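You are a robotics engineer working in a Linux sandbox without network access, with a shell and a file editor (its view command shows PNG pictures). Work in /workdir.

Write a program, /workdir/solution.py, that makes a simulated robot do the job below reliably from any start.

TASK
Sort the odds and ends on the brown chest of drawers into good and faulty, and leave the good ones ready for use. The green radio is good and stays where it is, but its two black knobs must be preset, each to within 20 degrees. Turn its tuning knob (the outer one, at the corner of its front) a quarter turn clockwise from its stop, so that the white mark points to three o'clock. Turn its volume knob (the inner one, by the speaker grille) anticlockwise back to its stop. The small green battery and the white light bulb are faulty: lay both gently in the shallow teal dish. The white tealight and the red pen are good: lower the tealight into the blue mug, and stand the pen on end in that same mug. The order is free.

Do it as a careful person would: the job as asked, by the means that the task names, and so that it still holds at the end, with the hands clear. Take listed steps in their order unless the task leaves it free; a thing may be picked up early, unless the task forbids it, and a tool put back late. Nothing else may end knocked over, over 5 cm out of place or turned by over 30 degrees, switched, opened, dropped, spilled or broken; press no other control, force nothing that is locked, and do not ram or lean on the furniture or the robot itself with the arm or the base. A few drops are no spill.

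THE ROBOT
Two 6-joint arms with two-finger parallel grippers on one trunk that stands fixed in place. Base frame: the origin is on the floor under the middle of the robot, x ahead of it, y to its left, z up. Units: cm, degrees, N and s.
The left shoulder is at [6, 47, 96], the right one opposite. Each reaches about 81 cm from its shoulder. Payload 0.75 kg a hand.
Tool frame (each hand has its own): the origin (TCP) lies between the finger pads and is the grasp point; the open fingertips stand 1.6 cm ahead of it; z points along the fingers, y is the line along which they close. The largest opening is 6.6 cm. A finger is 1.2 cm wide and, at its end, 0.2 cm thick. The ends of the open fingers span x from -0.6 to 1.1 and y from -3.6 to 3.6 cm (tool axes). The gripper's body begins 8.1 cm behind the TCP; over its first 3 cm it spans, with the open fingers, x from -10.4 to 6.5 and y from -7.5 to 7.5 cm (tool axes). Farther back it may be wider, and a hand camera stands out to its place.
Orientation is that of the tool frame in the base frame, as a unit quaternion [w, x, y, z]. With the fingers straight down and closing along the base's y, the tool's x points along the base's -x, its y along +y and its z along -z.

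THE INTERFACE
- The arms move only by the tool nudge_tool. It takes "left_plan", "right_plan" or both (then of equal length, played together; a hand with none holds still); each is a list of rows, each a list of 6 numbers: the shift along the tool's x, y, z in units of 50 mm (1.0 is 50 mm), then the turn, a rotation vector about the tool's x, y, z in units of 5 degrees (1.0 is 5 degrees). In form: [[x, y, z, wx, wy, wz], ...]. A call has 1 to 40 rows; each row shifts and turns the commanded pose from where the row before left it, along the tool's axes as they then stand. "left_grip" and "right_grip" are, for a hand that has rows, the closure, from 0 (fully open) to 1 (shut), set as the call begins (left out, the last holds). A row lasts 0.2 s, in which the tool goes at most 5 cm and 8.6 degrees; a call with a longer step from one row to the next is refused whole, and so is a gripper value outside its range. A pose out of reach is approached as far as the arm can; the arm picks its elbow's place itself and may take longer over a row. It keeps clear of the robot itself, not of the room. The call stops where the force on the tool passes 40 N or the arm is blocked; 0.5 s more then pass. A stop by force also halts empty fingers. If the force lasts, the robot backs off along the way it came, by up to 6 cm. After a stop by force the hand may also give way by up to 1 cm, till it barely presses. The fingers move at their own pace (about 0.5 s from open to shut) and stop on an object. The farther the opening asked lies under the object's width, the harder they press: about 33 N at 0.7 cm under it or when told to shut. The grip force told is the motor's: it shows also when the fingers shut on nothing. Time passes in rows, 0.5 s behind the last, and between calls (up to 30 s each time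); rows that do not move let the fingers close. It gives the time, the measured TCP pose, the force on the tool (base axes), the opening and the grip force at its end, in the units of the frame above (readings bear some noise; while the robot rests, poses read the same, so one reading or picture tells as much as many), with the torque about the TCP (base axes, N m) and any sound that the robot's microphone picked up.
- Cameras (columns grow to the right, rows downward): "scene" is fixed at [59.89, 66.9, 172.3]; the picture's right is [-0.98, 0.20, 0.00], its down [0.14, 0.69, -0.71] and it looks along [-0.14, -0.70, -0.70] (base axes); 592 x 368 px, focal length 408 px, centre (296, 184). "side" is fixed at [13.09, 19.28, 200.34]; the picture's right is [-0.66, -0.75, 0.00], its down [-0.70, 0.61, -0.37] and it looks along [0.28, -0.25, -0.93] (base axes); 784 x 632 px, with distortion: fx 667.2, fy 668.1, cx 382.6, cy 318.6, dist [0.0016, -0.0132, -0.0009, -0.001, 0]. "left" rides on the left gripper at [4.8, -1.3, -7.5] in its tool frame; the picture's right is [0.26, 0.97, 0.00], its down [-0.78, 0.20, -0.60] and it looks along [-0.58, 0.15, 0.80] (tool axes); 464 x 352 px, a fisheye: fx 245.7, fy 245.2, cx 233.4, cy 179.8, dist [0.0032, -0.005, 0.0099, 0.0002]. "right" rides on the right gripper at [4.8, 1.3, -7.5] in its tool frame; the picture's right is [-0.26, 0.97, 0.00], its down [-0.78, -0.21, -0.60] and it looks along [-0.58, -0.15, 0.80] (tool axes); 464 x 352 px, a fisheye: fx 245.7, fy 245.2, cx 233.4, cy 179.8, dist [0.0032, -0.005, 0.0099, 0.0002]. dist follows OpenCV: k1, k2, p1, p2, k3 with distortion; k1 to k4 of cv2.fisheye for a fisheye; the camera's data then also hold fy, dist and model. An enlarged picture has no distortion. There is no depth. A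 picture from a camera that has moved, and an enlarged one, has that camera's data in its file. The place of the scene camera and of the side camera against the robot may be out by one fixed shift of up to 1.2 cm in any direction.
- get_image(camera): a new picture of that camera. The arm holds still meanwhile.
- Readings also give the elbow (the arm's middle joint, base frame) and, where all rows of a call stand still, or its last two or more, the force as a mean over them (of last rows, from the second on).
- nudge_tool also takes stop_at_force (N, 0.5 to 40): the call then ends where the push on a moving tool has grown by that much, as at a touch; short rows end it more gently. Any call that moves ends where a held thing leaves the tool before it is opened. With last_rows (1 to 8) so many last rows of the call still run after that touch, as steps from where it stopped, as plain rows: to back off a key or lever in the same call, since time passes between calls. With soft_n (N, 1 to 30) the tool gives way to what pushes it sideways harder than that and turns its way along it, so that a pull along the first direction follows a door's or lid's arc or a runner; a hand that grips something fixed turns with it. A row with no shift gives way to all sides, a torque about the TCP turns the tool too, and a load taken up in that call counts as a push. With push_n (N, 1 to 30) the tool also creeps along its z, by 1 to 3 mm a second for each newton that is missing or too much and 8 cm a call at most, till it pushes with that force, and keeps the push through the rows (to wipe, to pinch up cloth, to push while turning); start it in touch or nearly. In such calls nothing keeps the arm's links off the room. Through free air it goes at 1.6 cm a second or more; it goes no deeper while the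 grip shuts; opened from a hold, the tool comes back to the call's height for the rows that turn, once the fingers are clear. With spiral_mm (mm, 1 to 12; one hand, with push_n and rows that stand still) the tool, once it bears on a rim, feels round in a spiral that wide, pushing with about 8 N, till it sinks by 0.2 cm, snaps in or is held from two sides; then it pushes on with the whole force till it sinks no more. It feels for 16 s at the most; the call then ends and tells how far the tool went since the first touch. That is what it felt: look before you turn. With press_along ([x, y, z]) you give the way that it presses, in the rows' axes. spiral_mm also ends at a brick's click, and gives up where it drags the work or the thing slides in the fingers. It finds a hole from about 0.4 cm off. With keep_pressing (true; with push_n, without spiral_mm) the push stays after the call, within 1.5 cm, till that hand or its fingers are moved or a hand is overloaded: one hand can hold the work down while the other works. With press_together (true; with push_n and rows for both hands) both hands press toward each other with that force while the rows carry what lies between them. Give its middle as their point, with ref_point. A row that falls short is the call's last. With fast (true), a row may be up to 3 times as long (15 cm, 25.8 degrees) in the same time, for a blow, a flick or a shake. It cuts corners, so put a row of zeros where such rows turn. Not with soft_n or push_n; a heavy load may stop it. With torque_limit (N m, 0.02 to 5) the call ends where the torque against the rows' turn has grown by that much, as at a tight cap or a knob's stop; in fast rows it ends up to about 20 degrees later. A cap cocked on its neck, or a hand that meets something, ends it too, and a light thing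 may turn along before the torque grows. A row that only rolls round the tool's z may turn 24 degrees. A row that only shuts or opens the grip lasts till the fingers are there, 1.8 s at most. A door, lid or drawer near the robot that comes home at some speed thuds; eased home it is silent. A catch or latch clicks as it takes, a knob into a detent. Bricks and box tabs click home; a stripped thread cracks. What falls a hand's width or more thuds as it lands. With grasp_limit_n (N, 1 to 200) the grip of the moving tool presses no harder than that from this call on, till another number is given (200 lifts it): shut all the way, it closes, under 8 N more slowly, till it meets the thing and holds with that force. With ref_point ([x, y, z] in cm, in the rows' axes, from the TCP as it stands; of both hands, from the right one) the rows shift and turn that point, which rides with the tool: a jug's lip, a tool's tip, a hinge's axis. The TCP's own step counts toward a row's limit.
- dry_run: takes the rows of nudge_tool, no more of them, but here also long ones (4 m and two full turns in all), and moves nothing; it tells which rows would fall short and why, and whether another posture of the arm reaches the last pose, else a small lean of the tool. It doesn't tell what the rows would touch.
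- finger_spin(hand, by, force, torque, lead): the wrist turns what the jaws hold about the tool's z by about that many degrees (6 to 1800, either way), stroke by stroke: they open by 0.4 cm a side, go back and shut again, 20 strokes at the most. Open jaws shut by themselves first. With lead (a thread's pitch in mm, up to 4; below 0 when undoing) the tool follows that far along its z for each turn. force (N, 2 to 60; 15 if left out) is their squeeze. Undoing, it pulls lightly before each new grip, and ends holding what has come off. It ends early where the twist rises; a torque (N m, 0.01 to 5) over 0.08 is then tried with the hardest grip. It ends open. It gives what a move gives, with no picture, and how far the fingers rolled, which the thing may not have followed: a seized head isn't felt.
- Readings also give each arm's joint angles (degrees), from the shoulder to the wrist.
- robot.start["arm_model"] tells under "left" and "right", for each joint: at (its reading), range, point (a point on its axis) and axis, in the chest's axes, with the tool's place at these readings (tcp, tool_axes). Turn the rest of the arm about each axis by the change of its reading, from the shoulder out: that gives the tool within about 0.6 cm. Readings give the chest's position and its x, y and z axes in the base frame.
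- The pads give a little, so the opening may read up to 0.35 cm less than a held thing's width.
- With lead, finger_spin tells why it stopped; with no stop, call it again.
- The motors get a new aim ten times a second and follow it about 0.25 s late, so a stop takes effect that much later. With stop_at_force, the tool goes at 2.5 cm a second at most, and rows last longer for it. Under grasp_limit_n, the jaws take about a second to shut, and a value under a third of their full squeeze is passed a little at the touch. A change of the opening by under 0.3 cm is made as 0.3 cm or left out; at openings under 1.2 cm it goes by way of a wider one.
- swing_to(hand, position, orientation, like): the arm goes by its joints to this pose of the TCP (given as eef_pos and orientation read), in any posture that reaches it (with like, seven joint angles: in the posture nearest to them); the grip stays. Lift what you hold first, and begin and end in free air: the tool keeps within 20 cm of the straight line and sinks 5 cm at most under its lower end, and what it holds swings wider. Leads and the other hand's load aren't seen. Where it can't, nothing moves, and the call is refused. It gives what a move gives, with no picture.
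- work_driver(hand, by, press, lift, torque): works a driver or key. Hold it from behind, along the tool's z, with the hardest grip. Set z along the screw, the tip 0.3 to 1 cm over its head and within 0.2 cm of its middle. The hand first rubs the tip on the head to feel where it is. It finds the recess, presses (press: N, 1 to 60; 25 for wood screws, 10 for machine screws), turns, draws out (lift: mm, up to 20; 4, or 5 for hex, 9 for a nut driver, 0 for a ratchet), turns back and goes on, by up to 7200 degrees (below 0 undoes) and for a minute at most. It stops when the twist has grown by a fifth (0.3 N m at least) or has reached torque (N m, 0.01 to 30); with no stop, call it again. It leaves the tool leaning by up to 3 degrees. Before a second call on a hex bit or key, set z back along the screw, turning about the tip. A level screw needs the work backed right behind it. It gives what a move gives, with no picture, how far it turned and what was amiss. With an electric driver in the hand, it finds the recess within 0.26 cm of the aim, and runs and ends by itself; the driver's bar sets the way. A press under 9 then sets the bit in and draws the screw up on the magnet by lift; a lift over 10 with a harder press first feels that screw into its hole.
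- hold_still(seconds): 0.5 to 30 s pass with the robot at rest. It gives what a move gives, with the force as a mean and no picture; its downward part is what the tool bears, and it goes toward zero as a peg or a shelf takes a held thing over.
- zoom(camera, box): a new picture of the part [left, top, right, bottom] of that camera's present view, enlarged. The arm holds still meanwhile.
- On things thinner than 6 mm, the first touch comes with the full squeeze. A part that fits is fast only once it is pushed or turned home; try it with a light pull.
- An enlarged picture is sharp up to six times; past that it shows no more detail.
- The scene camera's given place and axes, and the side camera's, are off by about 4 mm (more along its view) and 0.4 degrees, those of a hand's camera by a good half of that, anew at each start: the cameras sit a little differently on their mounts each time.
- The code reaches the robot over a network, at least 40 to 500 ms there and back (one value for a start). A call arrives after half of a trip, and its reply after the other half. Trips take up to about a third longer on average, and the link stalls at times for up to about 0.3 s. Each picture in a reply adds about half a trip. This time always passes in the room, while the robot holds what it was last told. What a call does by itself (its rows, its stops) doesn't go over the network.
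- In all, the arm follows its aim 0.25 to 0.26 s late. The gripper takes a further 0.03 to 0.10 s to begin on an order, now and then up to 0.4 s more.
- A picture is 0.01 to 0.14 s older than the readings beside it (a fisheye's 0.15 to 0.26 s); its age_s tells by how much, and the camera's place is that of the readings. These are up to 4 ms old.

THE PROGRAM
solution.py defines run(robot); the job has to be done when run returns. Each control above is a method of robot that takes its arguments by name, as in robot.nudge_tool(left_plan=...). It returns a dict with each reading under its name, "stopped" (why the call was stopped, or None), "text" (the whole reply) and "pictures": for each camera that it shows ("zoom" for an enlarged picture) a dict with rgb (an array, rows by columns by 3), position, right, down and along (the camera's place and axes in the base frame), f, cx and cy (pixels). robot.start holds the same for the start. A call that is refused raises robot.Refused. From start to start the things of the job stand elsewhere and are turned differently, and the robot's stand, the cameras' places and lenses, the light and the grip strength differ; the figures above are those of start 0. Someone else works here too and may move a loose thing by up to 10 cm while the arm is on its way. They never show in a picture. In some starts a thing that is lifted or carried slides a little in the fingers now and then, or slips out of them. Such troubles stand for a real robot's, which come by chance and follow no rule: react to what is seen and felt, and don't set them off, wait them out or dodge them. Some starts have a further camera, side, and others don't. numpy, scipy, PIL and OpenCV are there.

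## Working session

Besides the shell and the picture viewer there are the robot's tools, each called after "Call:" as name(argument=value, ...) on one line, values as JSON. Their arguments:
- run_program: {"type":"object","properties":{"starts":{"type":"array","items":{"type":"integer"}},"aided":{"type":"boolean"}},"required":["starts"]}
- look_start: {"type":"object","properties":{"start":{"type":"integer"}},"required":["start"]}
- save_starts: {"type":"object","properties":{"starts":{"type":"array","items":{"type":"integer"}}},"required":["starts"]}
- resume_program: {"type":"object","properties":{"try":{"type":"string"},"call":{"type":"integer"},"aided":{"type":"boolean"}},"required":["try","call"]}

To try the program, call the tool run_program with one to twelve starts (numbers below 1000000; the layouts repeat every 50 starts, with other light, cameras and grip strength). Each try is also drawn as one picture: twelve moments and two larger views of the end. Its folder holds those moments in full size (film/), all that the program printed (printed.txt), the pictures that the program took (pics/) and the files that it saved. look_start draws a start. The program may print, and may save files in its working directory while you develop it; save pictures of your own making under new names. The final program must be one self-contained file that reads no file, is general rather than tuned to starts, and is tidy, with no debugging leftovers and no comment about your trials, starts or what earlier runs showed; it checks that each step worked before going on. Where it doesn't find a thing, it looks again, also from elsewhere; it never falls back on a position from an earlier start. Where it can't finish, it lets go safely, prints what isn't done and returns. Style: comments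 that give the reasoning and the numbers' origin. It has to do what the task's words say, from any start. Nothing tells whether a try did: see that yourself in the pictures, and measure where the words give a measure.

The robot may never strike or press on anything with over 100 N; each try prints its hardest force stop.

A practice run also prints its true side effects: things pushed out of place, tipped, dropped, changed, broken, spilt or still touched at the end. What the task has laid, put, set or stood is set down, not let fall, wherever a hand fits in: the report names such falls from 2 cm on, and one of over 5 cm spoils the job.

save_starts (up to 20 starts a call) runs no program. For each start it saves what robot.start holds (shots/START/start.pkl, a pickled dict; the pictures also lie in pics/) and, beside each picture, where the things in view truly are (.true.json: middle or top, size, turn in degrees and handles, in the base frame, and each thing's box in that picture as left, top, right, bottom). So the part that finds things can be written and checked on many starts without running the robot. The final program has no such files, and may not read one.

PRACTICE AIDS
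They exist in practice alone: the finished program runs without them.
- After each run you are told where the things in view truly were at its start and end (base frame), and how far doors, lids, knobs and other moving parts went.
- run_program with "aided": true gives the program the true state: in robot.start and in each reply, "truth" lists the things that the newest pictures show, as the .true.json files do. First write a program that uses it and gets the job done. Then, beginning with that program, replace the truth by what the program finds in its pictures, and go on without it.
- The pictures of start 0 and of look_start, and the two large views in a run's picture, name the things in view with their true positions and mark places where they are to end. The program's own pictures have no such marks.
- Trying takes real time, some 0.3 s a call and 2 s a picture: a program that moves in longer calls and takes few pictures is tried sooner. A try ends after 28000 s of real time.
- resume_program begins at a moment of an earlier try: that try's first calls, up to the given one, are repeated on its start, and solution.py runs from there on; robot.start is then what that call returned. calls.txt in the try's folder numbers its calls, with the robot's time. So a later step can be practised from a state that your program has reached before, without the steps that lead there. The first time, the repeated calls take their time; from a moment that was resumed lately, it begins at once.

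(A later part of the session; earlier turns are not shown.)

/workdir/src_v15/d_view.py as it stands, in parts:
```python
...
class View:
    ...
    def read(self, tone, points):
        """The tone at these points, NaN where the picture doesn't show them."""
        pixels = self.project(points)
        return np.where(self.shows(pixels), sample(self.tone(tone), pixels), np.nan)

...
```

Call:
run_program(starts=[220,221,222,223,224,225,226,227,228,229], aided=true)

```text
start 220: the program ran to its end; ended at 446 s after 211 calls; force stops 0; side effects: none; picture: runs/036_start220/film.png
truly, at the start (base frame, cm): radio tuning knob middle [53.1, -2.9, 91.6], turned to 0.0 degrees (shut 0.0, open 270.0); radio volume knob middle [53.1, 1.8, 91.6], turned to 90.0 degrees (shut 0.0, open 270.0); aa battery middle [41.3, -3.6, 86.7], turned -83.0 degrees; teal dish middle [60.6, -24.8, 87.6], turned -47.0 degrees; light bulb middle [39.3, -25.3, 88.9], turned -94.0 degrees; tealight middle [30.6, 9.3, 86.8], turned 179.0 degrees; mug middle [58.5, 30.6, 90.7], turned 62.0 degrees; pen middle [42.5, 21.1, 86.5], turned -127.0 degrees; mug top [57.7, 29.0, 86.7], turned 62.0 degrees; coaster middle [36.0, 36.0, 86.3], turned 0.0 degrees; radio middle [58.2, 7.0, 95.6], turned -90.0 degrees
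truly, at the end (base frame, cm): radio tuning knob middle [53.1, -2.8, 91.6], turned to 89.8 degrees (shut 0.0, open 270.0); radio volume knob middle [53.1, 1.9, 91.6], turned to 0.0 degrees (shut 0.0, open 270.0); aa battery middle [58.8, -27.9, 87.3], turned 150.0 degrees; teal dish middle [60.7, -24.7, 87.6], turned -47.0 degrees; light bulb middle [61.3, -24.5, 89.5], turned 119.0 degrees; tealight middle [57.9, 29.2, 87.5], turned 45.0 degrees; mug middle [58.5, 30.3, 90.7], turned 62.0 degrees; pen middle [57.6, 25.9, 93.7], turned -64.0 degrees; mug top [57.6, 28.8, 86.7], turned 62.0 degrees; coaster middle [36.0, 36.0, 86.3], turned 0.0 degrees; teaspoon middle [40.0, -53.0, 80.7], turned 10.0 degrees; dial middle [62.0, -52.0, 84.8], turned to 0.0 degrees (shut 0.0, open 355.0)
truly, parts that move: radio tuning knob turns from 0 (shut) to 270 (open) degrees: 0 at the start, 0 to 91.8 on the way, 89.8 at the end; radio volume knob turns from 0 (shut) to 270 (open) degrees: 90 at the start, -0 to 90 on the way, 0 at the end; dial turns from 0 (shut) to 355 (open) degrees: 0 at the start, 0 to 0 on the way, 0 at the end; top chest drawer slides from 0 (shut) to 333 (open) mm: 0 at the start, 0 to 0 on the way, 0 at the end; second chest drawer slides from 0 (shut) to 333 (open) mm: 0 at the start, 0 to 0 on the way, 0 at the end
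All done.
 212 calls, cpu 23

start 221: the program ran to its end; ended at 473 s after 197 calls; force stops 0; side effects: none; picture: runs/036_start221/film.png
truly, at the start (base frame, cm): radio tuning knob middle [53.1, -7.9, 91.6], turned to 0.0 degrees (shut 0.0, open 270.0); radio volume knob middle [53.1, -3.2, 91.6], turned to 90.0 degrees (shut 0.0, open 270.0); aa battery middle [47.6, -15.2, 86.7], turned -118.0 degrees; teal dish middle [58.8, -28.6, 87.6], turned 23.0 degrees; light bulb middle [34.8, -26.3, 88.9], turned 57.0 degrees; tealight middle [31.3, 4.9, 86.8], turned -4.0 degrees; mug middle [56.9, 23.6, 90.7], turned 173.0 degrees; pen middle [32.2, 16.4, 86.5], turned -69.0 degrees; mug top [58.7, 23.4, 86.7], turned 173.0 degrees; radio middle [58.2, 2.0, 95.6], turned -90.0 degrees; coaster middle [36.0, 31.0, 86.3], turned 0.0 degrees; top chest drawer middle [42.9, -2.0, 73.2], slid to 0.0 (shut 0.0, open 33.3)
truly, at the end (base frame, cm): radio tuning knob middle [53.1, -7.9, 91.6], turned to 89.9 degrees (shut 0.0, open 270.0); radio volume knob middle [53.1, -3.2, 91.6], turned to 0.0 degrees (shut 0.0, open 270.0); aa battery middle [59.3, -32.0, 87.3], turned 180.0 degrees; teal dish middle [58.8, -28.6, 87.6], turned 23.0 degrees; light bulb middle [59.3, -28.0, 89.5], turned 149.0 degrees; tealight middle [58.9, 22.7, 87.5], turned 25.0 degrees; mug middle [56.9, 23.6, 90.7], turned 173.0 degrees; pen middle [56.9, 25.4, 93.7], turned -46.0 degrees; mug top [58.7, 23.4, 86.7], turned 173.0 degrees; coaster middle [36.0, 31.0, 86.3], turned 0.0 degrees; teaspoon middle [40.0, -58.0, 80.7], turned 10.0 degrees
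truly, parts that move: radio tuning knob turns from 0 (shut) to 270 (open) degrees: 0 at the start, 0 to 89.9 on the way, 89.9 at the end; radio volume knob turns from 0 (shut) to 270 (open) degrees: 90 at the start, 0 to 91.9 on the way, 0 at the end; top chest drawer slides from 0 (shut) to 333 (open) mm: 0 at the start, 0 to 0 on the way, 0 at the end; dial turns from 0 (shut) to 355 (open) degrees: 0 at the start, 0 to 0 on the way, 0 at the end; second chest drawer slides from 0 (shut) to 333 (open) mm: 0 at the start, 0 to 0 on the way, 0 at the end
All done.
 198 calls, cpu 22

start 222: the program ran to its end; ended at 413 s after 205 calls; force stops 0; side effects: none; picture: runs/036_start222/film.png
truly, at the start (base frame, cm): radio tuning knob middle [53.1, -7.9, 91.6], turned to 0.0 degrees (shut 0.0, open 270.0); radio volume knob middle [53.1, -3.2, 91.6], turned to 90.0 degrees (shut 0.0, open 270.0); aa battery middle [39.2, -20.1, 86.7], turned -7.0 degrees; teal dish middle [55.3, -31.7, 87.6], turned 3.0 degrees; light bulb middle [38.8, -27.6, 88.9], turned 0.0 degrees; tealight middle [47.3, 5.0, 86.8], turned -32.0 degrees; mug middle [48.4, 29.2, 90.7], turned -69.0 degrees; pen middle [34.3, 12.2, 86.5], turned 142.0 degrees; coaster middle [36.0, 31.0, 86.3], turned 0.0 degrees; radio middle [58.2, 2.0, 95.6], turned -90.0 degrees
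truly, at the end (base frame, cm): radio tuning knob middle [53.1, -7.8, 91.6], turned to 89.9 degrees (shut 0.0, open 270.0); radio volume knob middle [53.1, -3.1, 91.6], turned to 0.0 degrees (shut 0.0, open 270.0); aa battery middle [54.5, -34.9, 87.3], turned 0.0 degrees; teal dish middle [55.3, -31.7, 87.6], turned 3.0 degrees; light bulb middle [54.4, -31.0, 89.5], turned 29.0 degrees; tealight middle [47.4, 31.6, 87.5], turned 89.0 degrees; mug middle [48.4, 29.2, 90.7], turned -69.0 degrees; pen middle [49.9, 28.9, 93.7], turned -48.0 degrees; coaster middle [36.0, 31.0, 86.3], turned 0.0 degrees; teaspoon middle [40.0, -58.0, 80.7], turned 10.0 degrees
truly, parts that move: radio tuning knob turns from 0 (shut) to 270 (open) degrees: 0 at the start, 0 to 89.9 on the way, 89.9 at the end; radio volume knob turns from 0 (shut) to 270 (open) degrees: 90 at the start, -0 to 91.2 on the way, 0 at the end; top chest drawer slides from 0 (shut) to 333 (open) mm: 0 at the start, 0 to 0 on the way, 0 at the end; dial turns from 0 (shut) to 355 (open) degrees: 0 at the start, 0 to 0 on the way, 0 at the end; second chest drawer slides from 0 (shut) to 333 (open) mm: 0 at the start, 0 to 0 on the way, 0 at the end
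All done.
 206 calls, cpu 21

start 223: the program ran to its end; ended at 422 s after 202 calls; force stops 0; side effects: none; picture: runs/036_start223/film.png
truly, at the start (base frame, cm): radio tuning knob middle [53.1, -7.9, 91.6], turned to 0.0 degrees (shut 0.0, open 270.0); radio volume knob middle [53.1, -3.2, 91.6], turned to 90.0 degrees (shut 0.0, open 270.0); aa battery middle [33.3, -5.3, 86.7], turned 62.0 degrees; teal dish middle [54.3, -32.3, 87.6], turned 124.0 degrees; light bulb middle [34.3, -23.2, 88.9], turned -150.0 degrees; tealight middle [43.8, 3.6, 86.8], turned 15.0 degrees; mug middle [51.2, 25.3, 90.7], turned 116.0 degrees; pen middle [39.9, 12.5, 86.5], turned -166.0 degrees; mug top [52.0, 23.7, 86.7], turned 116.0 degrees; coaster middle [36.0, 31.0, 86.3], turned 0.0 degrees; radio middle [58.2, 2.0, 95.6], turned -90.0 degrees
truly, at the end (base frame, cm): radio tuning knob middle [53.1, -7.9, 91.6], turned to 89.9 degrees (shut 0.0, open 270.0); radio volume knob middle [53.1, -3.2, 91.6], turned to 0.0 degrees (shut 0.0, open 270.0); aa battery middle [53.4, -35.0, 87.3], turned 1.0 degrees; teal dish middle [54.3, -32.3, 87.6], turned 124.0 degrees; light bulb middle [55.1, -31.0, 89.5], turned 149.0 degrees; tealight middle [52.3, 23.0, 87.5], turned 14.0 degrees; mug middle [51.2, 25.3, 90.7], turned 116.0 degrees; pen middle [52.0, 26.3, 93.7], turned 61.0 degrees; mug top [52.0, 23.7, 86.7], turned 116.0 degrees; coaster middle [36.0, 31.0, 86.3], turned 0.0 degrees; teaspoon middle [40.0, -58.0, 80.7], turned 10.0 degrees
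truly, parts that move: radio tuning knob turns from 0 (shut) to 270 (open) degrees: 0 at the start, 0 to 91 on the way, 89.9 at the end; radio volume knob turns from 0 (shut) to 270 (open) degrees: 90 at the start, -0 to 92.5 on the way, 0 at the end; top chest drawer slides from 0 (shut) to 333 (open) mm: 0 at the start, 0 to 0 on the way, 0 at the end; dial turns from 0 (shut) to 355 (open) degrees: 0 at the start, 0 to 0 on the way, 0 at the end; second chest drawer slides from 0 (shut) to 333 (open) mm: 0 at the start, 0 to 0 on the way, 0 at the end
All done.
 203 calls, cpu 25

start 224: the program ran to its end; ended at 432 s after 197 calls; force stops 0; side effects: none; picture: runs/036_start224/film.png
truly, at the start (base frame, cm): radio tuning knob middle [53.1, -7.9, 91.6], turned to 0.0 degrees (shut 0.0, open 270.0); radio volume knob middle [53.1, -3.2, 91.6], turned to 90.0 degrees (shut 0.0, open 270.0); aa battery middle [33.9, -7.0, 86.7], turned 169.0 degrees; teal dish middle [54.7, -31.6, 87.6], turned 153.0 degrees; light bulb middle [37.0, -21.7, 88.9], turned -49.0 degrees; tealight middle [41.7, 7.3, 86.8], turned -70.0 degrees; mug middle [50.9, 24.3, 90.7], turned 63.0 degrees; pen middle [35.6, 20.6, 86.5], turned 32.0 degrees; mug top [50.1, 22.7, 86.7], turned 63.0 degrees; coaster middle [36.0, 31.0, 86.3], turned 0.0 degrees; radio middle [58.2, 2.0, 95.6], turned -90.0 degrees
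truly, at the end (base frame, cm): radio tuning knob middle [53.9, -7.9, 91.6], turned to 89.9 degrees (shut 0.0, open 270.0); radio volume knob middle [53.7, -3.2, 91.6], turned to 0.2 degrees (shut 0.0, open 270.0); aa battery middle [55.1, -29.2, 87.3], turned 180.0 degrees; teal dish middle [54.7, -31.7, 87.6], turned 153.0 degrees; light bulb middle [55.1, -32.7, 89.5], turned -165.0 degrees; tealight middle [49.5, 22.2, 87.5], turned -52.0 degrees; mug middle [50.9, 24.3, 90.7], turned 63.0 degrees; pen middle [52.0, 24.4, 93.7], turned -113.0 degrees; mug top [50.1, 22.7, 86.7], turned 63.0 degrees; coaster middle [36.0, 31.0, 86.3], turned 0.0 degrees; teaspoon middle [40.0, -58.0, 80.7], turned 10.0 degrees
truly, parts that move: radio tuning knob turns from 0 (shut) to 270 (open) degrees: 0 at the start, 0 to 90.4 on the way, 89.9 at the end; radio volume knob turns from 0 (shut) to 270 (open) degrees: 90 at the start, 0.2 to 95.5 on the way, 0.2 at the end; top chest drawer slides from 0 (shut) to 333 (open) mm: 0 at the start, 0 to 0 on the way, 0 at the end; dial turns from 0 (shut) to 355 (open) degrees: 0 at the start, 0 to 0 on the way, 0 at the end
All done.
 198 calls, cpu 26

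start 225: the program ran to its end; ended at 449 s after 202 calls; force stops 0; side effects: none; picture: runs/036_start225/film.png
truly, at the start (base frame, cm): radio tuning knob middle [53.1, -7.9, 91.6], turned to 0.0 degrees (shut 0.0, open 270.0); radio volume knob middle [53.1, -3.2, 91.6], turned to 90.0 degrees (shut 0.0, open 270.0); aa battery middle [34.5, -10.0, 86.7], turned 175.0 degrees; teal dish middle [57.4, -34.7, 87.6], turned 98.0 degrees; light bulb middle [33.3, -18.9, 88.9], turned 35.0 degrees; tealight middle [34.8, -3.2, 86.8], turned 114.0 degrees; mug middle [60.2, 25.6, 90.7], turned 1.0 degrees; pen middle [42.2, 7.7, 86.5], turned 128.0 degrees; mug top [58.4, 25.6, 86.7], turned 1.0 degrees; coaster middle [36.0, 31.0, 86.3], turned 0.0 degrees; radio middle [58.2, 2.0, 95.6], turned -90.0 degrees; top chest drawer middle [42.9, -2.0, 73.2], slid to 0.0 (shut 0.0, open 33.3)
truly, at the end (base frame, cm): radio tuning knob middle [53.1, -7.9, 91.6], turned to 90.1 degrees (shut 0.0, open 270.0); radio volume knob middle [53.1, -3.2, 91.6], turned to 0.0 degrees (shut 0.0, open 270.0); aa battery middle [58.0, -31.9, 87.3], turned 180.0 degrees; teal dish middle [57.4, -34.7, 87.6], turned 98.0 degrees; light bulb middle [57.3, -35.5, 89.5], turned -1.0 degrees; tealight middle [58.5, 24.7, 87.5], turned 174.0 degrees; mug middle [60.2, 25.6, 90.7], turned 1.0 degrees; pen middle [58.3, 28.2, 93.7], turned 87.0 degrees; mug top [58.4, 25.6, 86.7], turned 1.0 degrees; coaster middle [36.0, 31.0, 86.3], turned 0.0 degrees; teaspoon middle [40.0, -58.0, 80.7], turned 10.0 degrees
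truly, parts that move: radio tuning knob turns from 0 (shut) to 270 (open) degrees: 0 at the start, 0 to 91 on the way, 90.1 at the end; radio volume knob turns from 0 (shut) to 270 (open) degrees: 90 at the start, -0 to 90.5 on the way, 0 at the end; top chest drawer slides from 0 (shut) to 333 (open) mm: 0 at the start, 0 to 0 on the way, 0 at the end; dial turns from 0 (shut) to 355 (open) degrees: 0 at the start, 0 to 0 on the way, 0 at the end; second chest drawer slides from 0 (shut) to 333 (open) mm: 0 at the start, 0 to 0 on the way, 0 at the end
All done.
 203 calls, cpu 22

start 226: the program ran to its end; ended at 487 s after 194 calls; force stops 0; side effects: none; picture: runs/036_start226/film.png
truly, at the start (base frame, cm): radio tuning knob middle [53.1, -2.9, 91.6], turned to 0.0 degrees (shut 0.0, open 270.0); radio volume knob middle [53.1, 1.8, 91.6], turned to 90.0 degrees (shut 0.0, open 270.0); aa battery middle [30.7, -8.1, 86.7], turned 123.0 degrees; teal dish middle [55.8, -18.4, 87.6], turned -7.0 degrees; light bulb middle [31.6, -25.7, 88.9], turned -18.0 degrees; tealight middle [38.4, 4.5, 86.8], turned 11.0 degrees; mug middle [48.8, 26.0, 90.7], turned 0.0 degrees; pen middle [44.8, 10.9, 86.5], turned 18.0 degrees; mug top [47.0, 26.0, 86.7], turned 0.0 degrees; radio middle [58.2, 7.0, 95.6], turned -90.0 degrees; coaster middle [36.0, 36.0, 86.3], turned 0.0 degrees; top chest drawer middle [42.9, 3.0, 73.2], slid to 0.0 (shut 0.0, open 33.3)
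truly, at the end (base frame, cm): radio tuning knob middle [52.9, -2.9, 91.6], turned to 90.0 degrees (shut 0.0, open 270.0); radio volume knob middle [52.9, 1.8, 91.6], turned to 0.6 degrees (shut 0.0, open 270.0); aa battery middle [53.2, -20.0, 87.3], turned -45.0 degrees; teal dish middle [55.8, -18.4, 87.6], turned -7.0 degrees; light bulb middle [55.9, -17.5, 89.5], turned -16.0 degrees; tealight middle [46.4, 25.4, 87.5], turned 25.0 degrees; mug middle [48.8, 26.0, 90.7], turned 0.0 degrees; pen middle [48.7, 27.9, 93.6], turned -108.0 degrees; mug top [47.0, 26.0, 86.7], turned 0.0 degrees; coaster middle [36.0, 36.0, 86.3], turned 0.0 degrees; teaspoon middle [40.0, -53.0, 80.7], turned 10.0 degrees
truly, parts that move: radio tuning knob turns from 0 (shut) to 270 (open) degrees: 0 at the start, 0 to 91.6 on the way, 90 at the end; radio volume knob turns from 0 (shut) to 270 (open) degrees: 90 at the start, 0.6 to 94.7 on the way, 0.6 at the end; top chest drawer slides from 0 (shut) to 333 (open) mm: 0 at the start, 0 to 0 on the way, 0 at the end; dial turns from 0 (shut) to 355 (open) degrees: 0 at the start, 0 to 0 on the way, 0 at the end
All done.
 195 calls, cpu 25

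start 227: the program ran to its end; ended at 436 s after 203 calls; force stops 0; side effects: none; picture: runs/036_start227/film.png
truly, at the start (base frame, cm): radio tuning knob middle [58.1, -7.9, 91.6], turned to 0.0 degrees (shut 0.0, open 270.0); radio volume knob middle [58.1, -3.2, 91.6], turned to 90.0 degrees (shut 0.0, open 270.0); aa battery middle [46.2, -2.9, 86.7], turned -5.0 degrees; teal dish middle [63.2, -34.5, 87.6], turned 157.0 degrees; light bulb middle [37.3, -20.0, 88.9], turned -68.0 degrees; tealight middle [36.3, -6.9, 86.8], turned 146.0 degrees; mug middle [57.4, 30.5, 90.7], turned 141.0 degrees; pen middle [46.6, 7.6, 86.5], turned 20.0 degrees; mug top [58.8, 29.4, 86.7], turned 141.0 degrees; coaster middle [41.0, 31.0, 86.3], turned 0.0 degrees; radio middle [63.2, 2.0, 95.6], turned -90.0 degrees
truly, at the end (base frame, cm): radio tuning knob middle [58.1, -7.8, 91.6], turned to 89.9 degrees (shut 0.0, open 270.0); radio volume knob middle [58.1, -3.1, 91.6], turned to 0.3 degrees (shut 0.0, open 270.0); aa battery middle [62.6, -31.8, 87.3], turned 0.0 degrees; teal dish middle [63.2, -34.6, 87.6], turned 157.0 degrees; light bulb middle [63.8, -35.3, 89.5], turned -152.0 degrees; tealight middle [58.1, 28.8, 87.5], turned -163.0 degrees; mug middle [57.4, 30.5, 90.7], turned 141.0 degrees; pen middle [60.7, 31.1, 93.7], turned -118.0 degrees; mug top [58.8, 29.4, 86.7], turned 141.0 degrees; coaster middle [41.0, 31.0, 86.3], turned 0.0 degrees; teaspoon middle [45.0, -58.0, 80.7], turned 10.0 degrees
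truly, parts that move: radio tuning knob turns from 0 (shut) to 270 (open) degrees: 0 at the start, 0 to 90.8 on the way, 89.9 at the end; radio volume knob turns from 0 (shut) to 270 (open) degrees: 90 at the start, 0.3 to 90.3 on the way, 0.3 at the end; top chest drawer slides from 0 (shut) to 333 (open) mm: 0 at the start, 0 to 0 on the way, 0 at the end; second chest drawer slides from 0 (shut) to 333 (open) mm: 0 at the start, 0 to 0 on the way, 0 at the end; dial turns from 0 (shut) to 355 (open) degrees: 0 at the start, 0 to 0 on the way, 0 at the end
Trouble: the tealight has been moved.
All done.
 204 calls, cpu 25

start 228: the program ran to its end; ended at 483 s after 199 calls; force stops 0; side effects: none; picture: runs/036_start228/film.png
truly, at the start (base frame, cm): radio tuning knob middle [53.1, -7.9, 91.6], turned to 0.0 degrees (shut 0.0, open 270.0); radio volume knob middle [53.1, -3.2, 91.6], turned to 90.0 degrees (shut 0.0, open 270.0); aa battery middle [43.4, -3.2, 86.7], turned 7.0 degrees; teal dish middle [49.4, -29.2, 87.6], turned 139.0 degrees; light bulb middle [31.4, -24.2, 88.9], turned -78.0 degrees; tealight middle [35.6, -10.4, 86.8], turned 165.0 degrees; mug middle [49.1, 25.0, 90.7], turned -136.0 degrees; pen middle [35.6, 18.3, 86.5], turned -58.0 degrees; mug top [50.4, 26.2, 86.7], turned -136.0 degrees; coaster middle [36.0, 31.0, 86.3], turned 0.0 degrees; radio middle [58.2, 2.0, 95.6], turned -90.0 degrees; radio cord middle [66.9, -13.0, 90.1]; radio plug middle [67.0, -13.0, 88.1], turned 0.0 degrees
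truly, at the end (base frame, cm): radio tuning knob middle [53.1, -7.9, 91.6], turned to 89.8 degrees (shut 0.0, open 270.0); radio volume knob middle [53.1, -3.2, 91.6], turned to 0.0 degrees (shut 0.0, open 270.0); aa battery middle [49.3, -32.1, 87.3], turned 0.0 degrees; teal dish middle [49.4, -29.2, 87.6], turned 139.0 degrees; light bulb middle [49.5, -28.5, 89.5], turned 178.0 degrees; tealight middle [50.7, 25.2, 87.5], turned -177.0 degrees; mug middle [49.1, 25.0, 90.7], turned -135.0 degrees; pen middle [48.2, 27.4, 93.5], turned -3.0 degrees; mug top [50.4, 26.3, 86.7], turned -135.0 degrees; coaster middle [36.0, 31.0, 86.3], turned 0.0 degrees; teaspoon middle [40.0, -58.0, 80.7], turned 10.0 degrees
truly, parts that move: radio tuning knob turns from 0 (shut) to 270 (open) degrees: 0 at the start, 0 to 94.2 on the way, 89.8 at the end; radio volume knob turns from 0 (shut) to 270 (open) degrees: 90 at the start, -0 to 90 on the way, 0 at the end; top chest drawer slides from 0 (shut) to 333 (open) mm: 0 at the start, 0 to 0 on the way, 0 at the end; dial turns from 0 (shut) to 355 (open) degrees: 0 at the start, 0 to 0 on the way, 0 at the end; second chest drawer slides from 0 (shut) to 333 (open) mm: 0 at the start, 0 to 0 on the way, 0 at the end
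All done.
 200 calls, cpu 24

start 229: the program ran to its end; ended at 507 s after 196 calls; force stops 0; side effects: none; picture: runs/036_start229/film.png
truly, at the start (base frame, cm): radio tuning knob middle [53.1, -2.9, 91.6], turned to 0.0 degrees (shut 0.0, open 270.0); radio volume knob middle [53.1, 1.8, 91.6], turned to 90.0 degrees (shut 0.0, open 270.0); aa battery middle [41.8, -13.5, 86.7], turned 150.0 degrees; teal dish middle [54.9, -21.4, 87.6], turned -18.0 degrees; light bulb middle [32.1, -23.4, 88.9], turned -96.0 degrees; tealight middle [40.8, 1.7, 86.8], turned 25.0 degrees; mug middle [61.3, 33.3, 90.7], turned 49.0 degrees; pen middle [34.0, 12.6, 86.5], turned -117.0 degrees; mug top [60.1, 31.9, 86.7], turned 49.0 degrees; coaster middle [36.0, 36.0, 86.3], turned 0.0 degrees; radio middle [58.2, 7.0, 95.6], turned -90.0 degrees
truly, at the end (base frame, cm): radio tuning knob middle [53.1, -2.9, 91.6], turned to 90.0 degrees (shut 0.0, open 270.0); radio volume knob middle [53.1, 1.8, 91.6], turned to 0.0 degrees (shut 0.0, open 270.0); aa battery middle [53.5, -19.0, 87.3], turned -136.0 degrees; teal dish middle [54.9, -21.4, 87.6], turned -18.0 degrees; light bulb middle [56.7, -21.6, 89.5], turned -106.0 degrees; tealight middle [59.7, 31.2, 87.5], turned 53.0 degrees; mug middle [61.2, 33.2, 90.7], turned 49.0 degrees; pen middle [61.9, 33.7, 93.7], turned -114.0 degrees; mug top [60.1, 31.8, 86.7], turned 49.0 degrees; coaster middle [36.0, 36.0, 86.3], turned 0.0 degrees; teaspoon middle [40.0, -53.0, 80.7], turned 10.0 degrees; dial middle [62.0, -52.0, 84.8], turned to 0.0 degrees (shut 0.0, open 355.0)
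truly, parts that move: radio tuning knob turns from 0 (shut) to 270 (open) degrees: 0 at the start, 0 to 92 on the way, 90 at the end; radio volume knob turns from 0 (shut) to 270 (open) degrees: 90 at the start, -0 to 91.4 on the way, 0 at the end; dial turns from 0 (shut) to 355 (open) degrees: 0 at the start, 0 to 0 on the way, 0 at the end; top chest drawer slides from 0 (shut) to 333 (open) mm: 0 at the start, 0 to 0 on the way, 0 at the end
All done.
 197 calls, cpu 24
```

```bash
cd /workdir && ./mk.sh final && cp solution.py final_v15.py && awk 'length>110' solution.py; grep -n -i "truth\|pickle\|open(\|debug\|start [0-9]\|trial\|earlier run\|print(" solution.py; python3 - <<'E'
import ast,re
src=open('/workdir/solution.py').read();t=ast.parse(src)
names=set()
for n in ast.walk(t):
    if isinstance(n,(ast.FunctionDef,ast.ClassDef)):names.add(n.name)
for n in t.body:
    if isinstance(n,ast.Assign):
        for x in ast.walk(n.targets[0]):
            if isinstance(x,ast.Name):names.add(x.id)
print('unused:',[n for n in names if len(re.findall(r'\b'+n+r'\b',src))<2])
E
sed -n '/^def resting_places/,/^def free_places/p' solution.py; grep -n "#\|\"\"\"" src/d_view.py | cut -c1-150 | head -60
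```

```text
1802 solution.py
1745:                print(f"Trouble: {trouble}.")
1802:    print("Not done: " + ", ".join(undone) if undone else "All done.")
unused: []
def resting_places(world, name, grip):
    """Where a thing held so may be set down in its goal."""
    turns = range(0, 360, 15)
    floor = world.place("dish") + DISH_FLOOR * UP
    if name == "battery":   # along the dish's side, to leave the middle for the bulb
        for turn, side in product(turns, (-3.9, -3.0, 3.0, 3.9)):
            pose = frame(floor + side * heading(turn + 90), rot_z(turn))
            yield Place(3.9 - abs(side), pose, pose, 3.8)
    elif name == "bulb":
        for turn, side in product(turns, (-2.6, -1.6, -0.8, 0, 0.8, 1.6, 2.6)):
            pose = frame(floor - BULB_MIDDLE * heading(turn) + side * heading(turn + 90), rot_z(turn))
            yield Place((side / 2) ** 2, pose, pose, 3.8)
    elif name == "tealight":
        depth, offset = deepest_in_mug(grip)
        for turn in turns:
            pose = frame(world.place("mug") + (MUG_H - depth) * UP + rot_z(turn) @ offset, rot_z(turn))
            yield Place(0, pose, pose, depth + 2.2)
    else:
        # The pen's foot passes the rim well inside and slants out to the wall, so that
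        # it doesn't land on the tealight's edge and tip it. Then it eases the tealight
        # over: with its foot near the middle the pen leans steadily on the rim.
        foot = PEN_TIP if origin(invert(grip))[0] < 2 else PEN_BUTTON
        for side, turn in product(range(0, 360, 45), turns):
            # At the tealight's top the foot's near edge is 2.65 cm out. It strays by
            # 0.2 cm, and by 0.5 more in the plane in which it can pivot between the pads.
            margin = 2.65 - TEALIGHT_R - world.tealight_offset @ heading(side)
            stray = np.hypot(0.2, 0.5 * heading(side) @ heading(turn))
            if margin > 0.4:
                entry, rest = (standing_pen(world, foot, turn, side, radius) for radius in (2.95, 1.4))
                yield Place((2 * stray / margin) ** 2, entry, rest, MUG_H + 1.6, UP - 0.13 * heading(side))


def standing_pen(world, foot, turn, side, radius):
    """The pen with its foot that far from the mug's middle, leaning to 0.3 cm from that side's rim."""
    tilt = np.degrees((MUG_BORE - PEN_R - 0.3 - radius) / (MUG_H - MUG_FLOOR))
    axes = rot(tilt * heading(side + 90)) @ rot_z(turn) @ rot_y(90 * np.sign(foot))
    point = world.place("mug") + radius * heading(side) + (MUG_FLOOR - 0.15) * UP    # to be sure it bears
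    return frame(point - axes @ (foot, 0, PEN_R), axes)


def free_places(world, name, hand):
1:# -------------------------------------------------------------------- pictures
3:# Each tone is high on its thing and low on what lies round it. The factors
4:# make a typical edge a step of 30 to 80.
7:    "green": lambda r, g, b: np.maximum(g - np.maximum(r, b), -6),    # brown and teal alike
8:    "black": lambda r, g, b: np.maximum(r, b) - g,      # against the radio's green
17:# Points of an outline (base frame), their pixels and outward normals there.
29:    """A picture, with pose as the best guess of where its camera truly stood."""
40:        if self.fisheye:    # the corners lie outside the lens's circle
66:        """Pixels moved per cm that the points move: shape (..., 2, 3)."""
71:        """Pixels per cm at that point."""
78:        """The tone at these points, NaN where the picture doesn't show them."""
83:        """Evenly spaced samples of the outline of a convex cloud of points."""
104:        """How much of what lies just outside an outline has the chest's colour."""
111:        """Ignore the part of the picture behind these points, and 5 pixels more."""
122:    """Places (x, y, heading) of patches with about the thing's colour and area.
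126:    """
152:    """Slide the thing's outline up to radius cm onto the strongest steps in tone.
156:    """
173:    """Extend pixels per cm of shift by pixels per degree of turn."""
178:    """Offset (pixels) and height of the best fall in tone along each normal."""
194:# shown: share of the outline in view; match: share of that which lies on an
195:# edge; contrast: median step there; surprise: squared Mahalanobis distance.
200:    """Most likely pose of a thing, given its edges and the pose that was expected."""
202:    tolerance = 0.9 + 0.06 * scale      # a pixel of blur, and the shapes are good to 0.6 mm
216:            # Robust weights; 2 tolerances per sample, as neighbours err alike.
```

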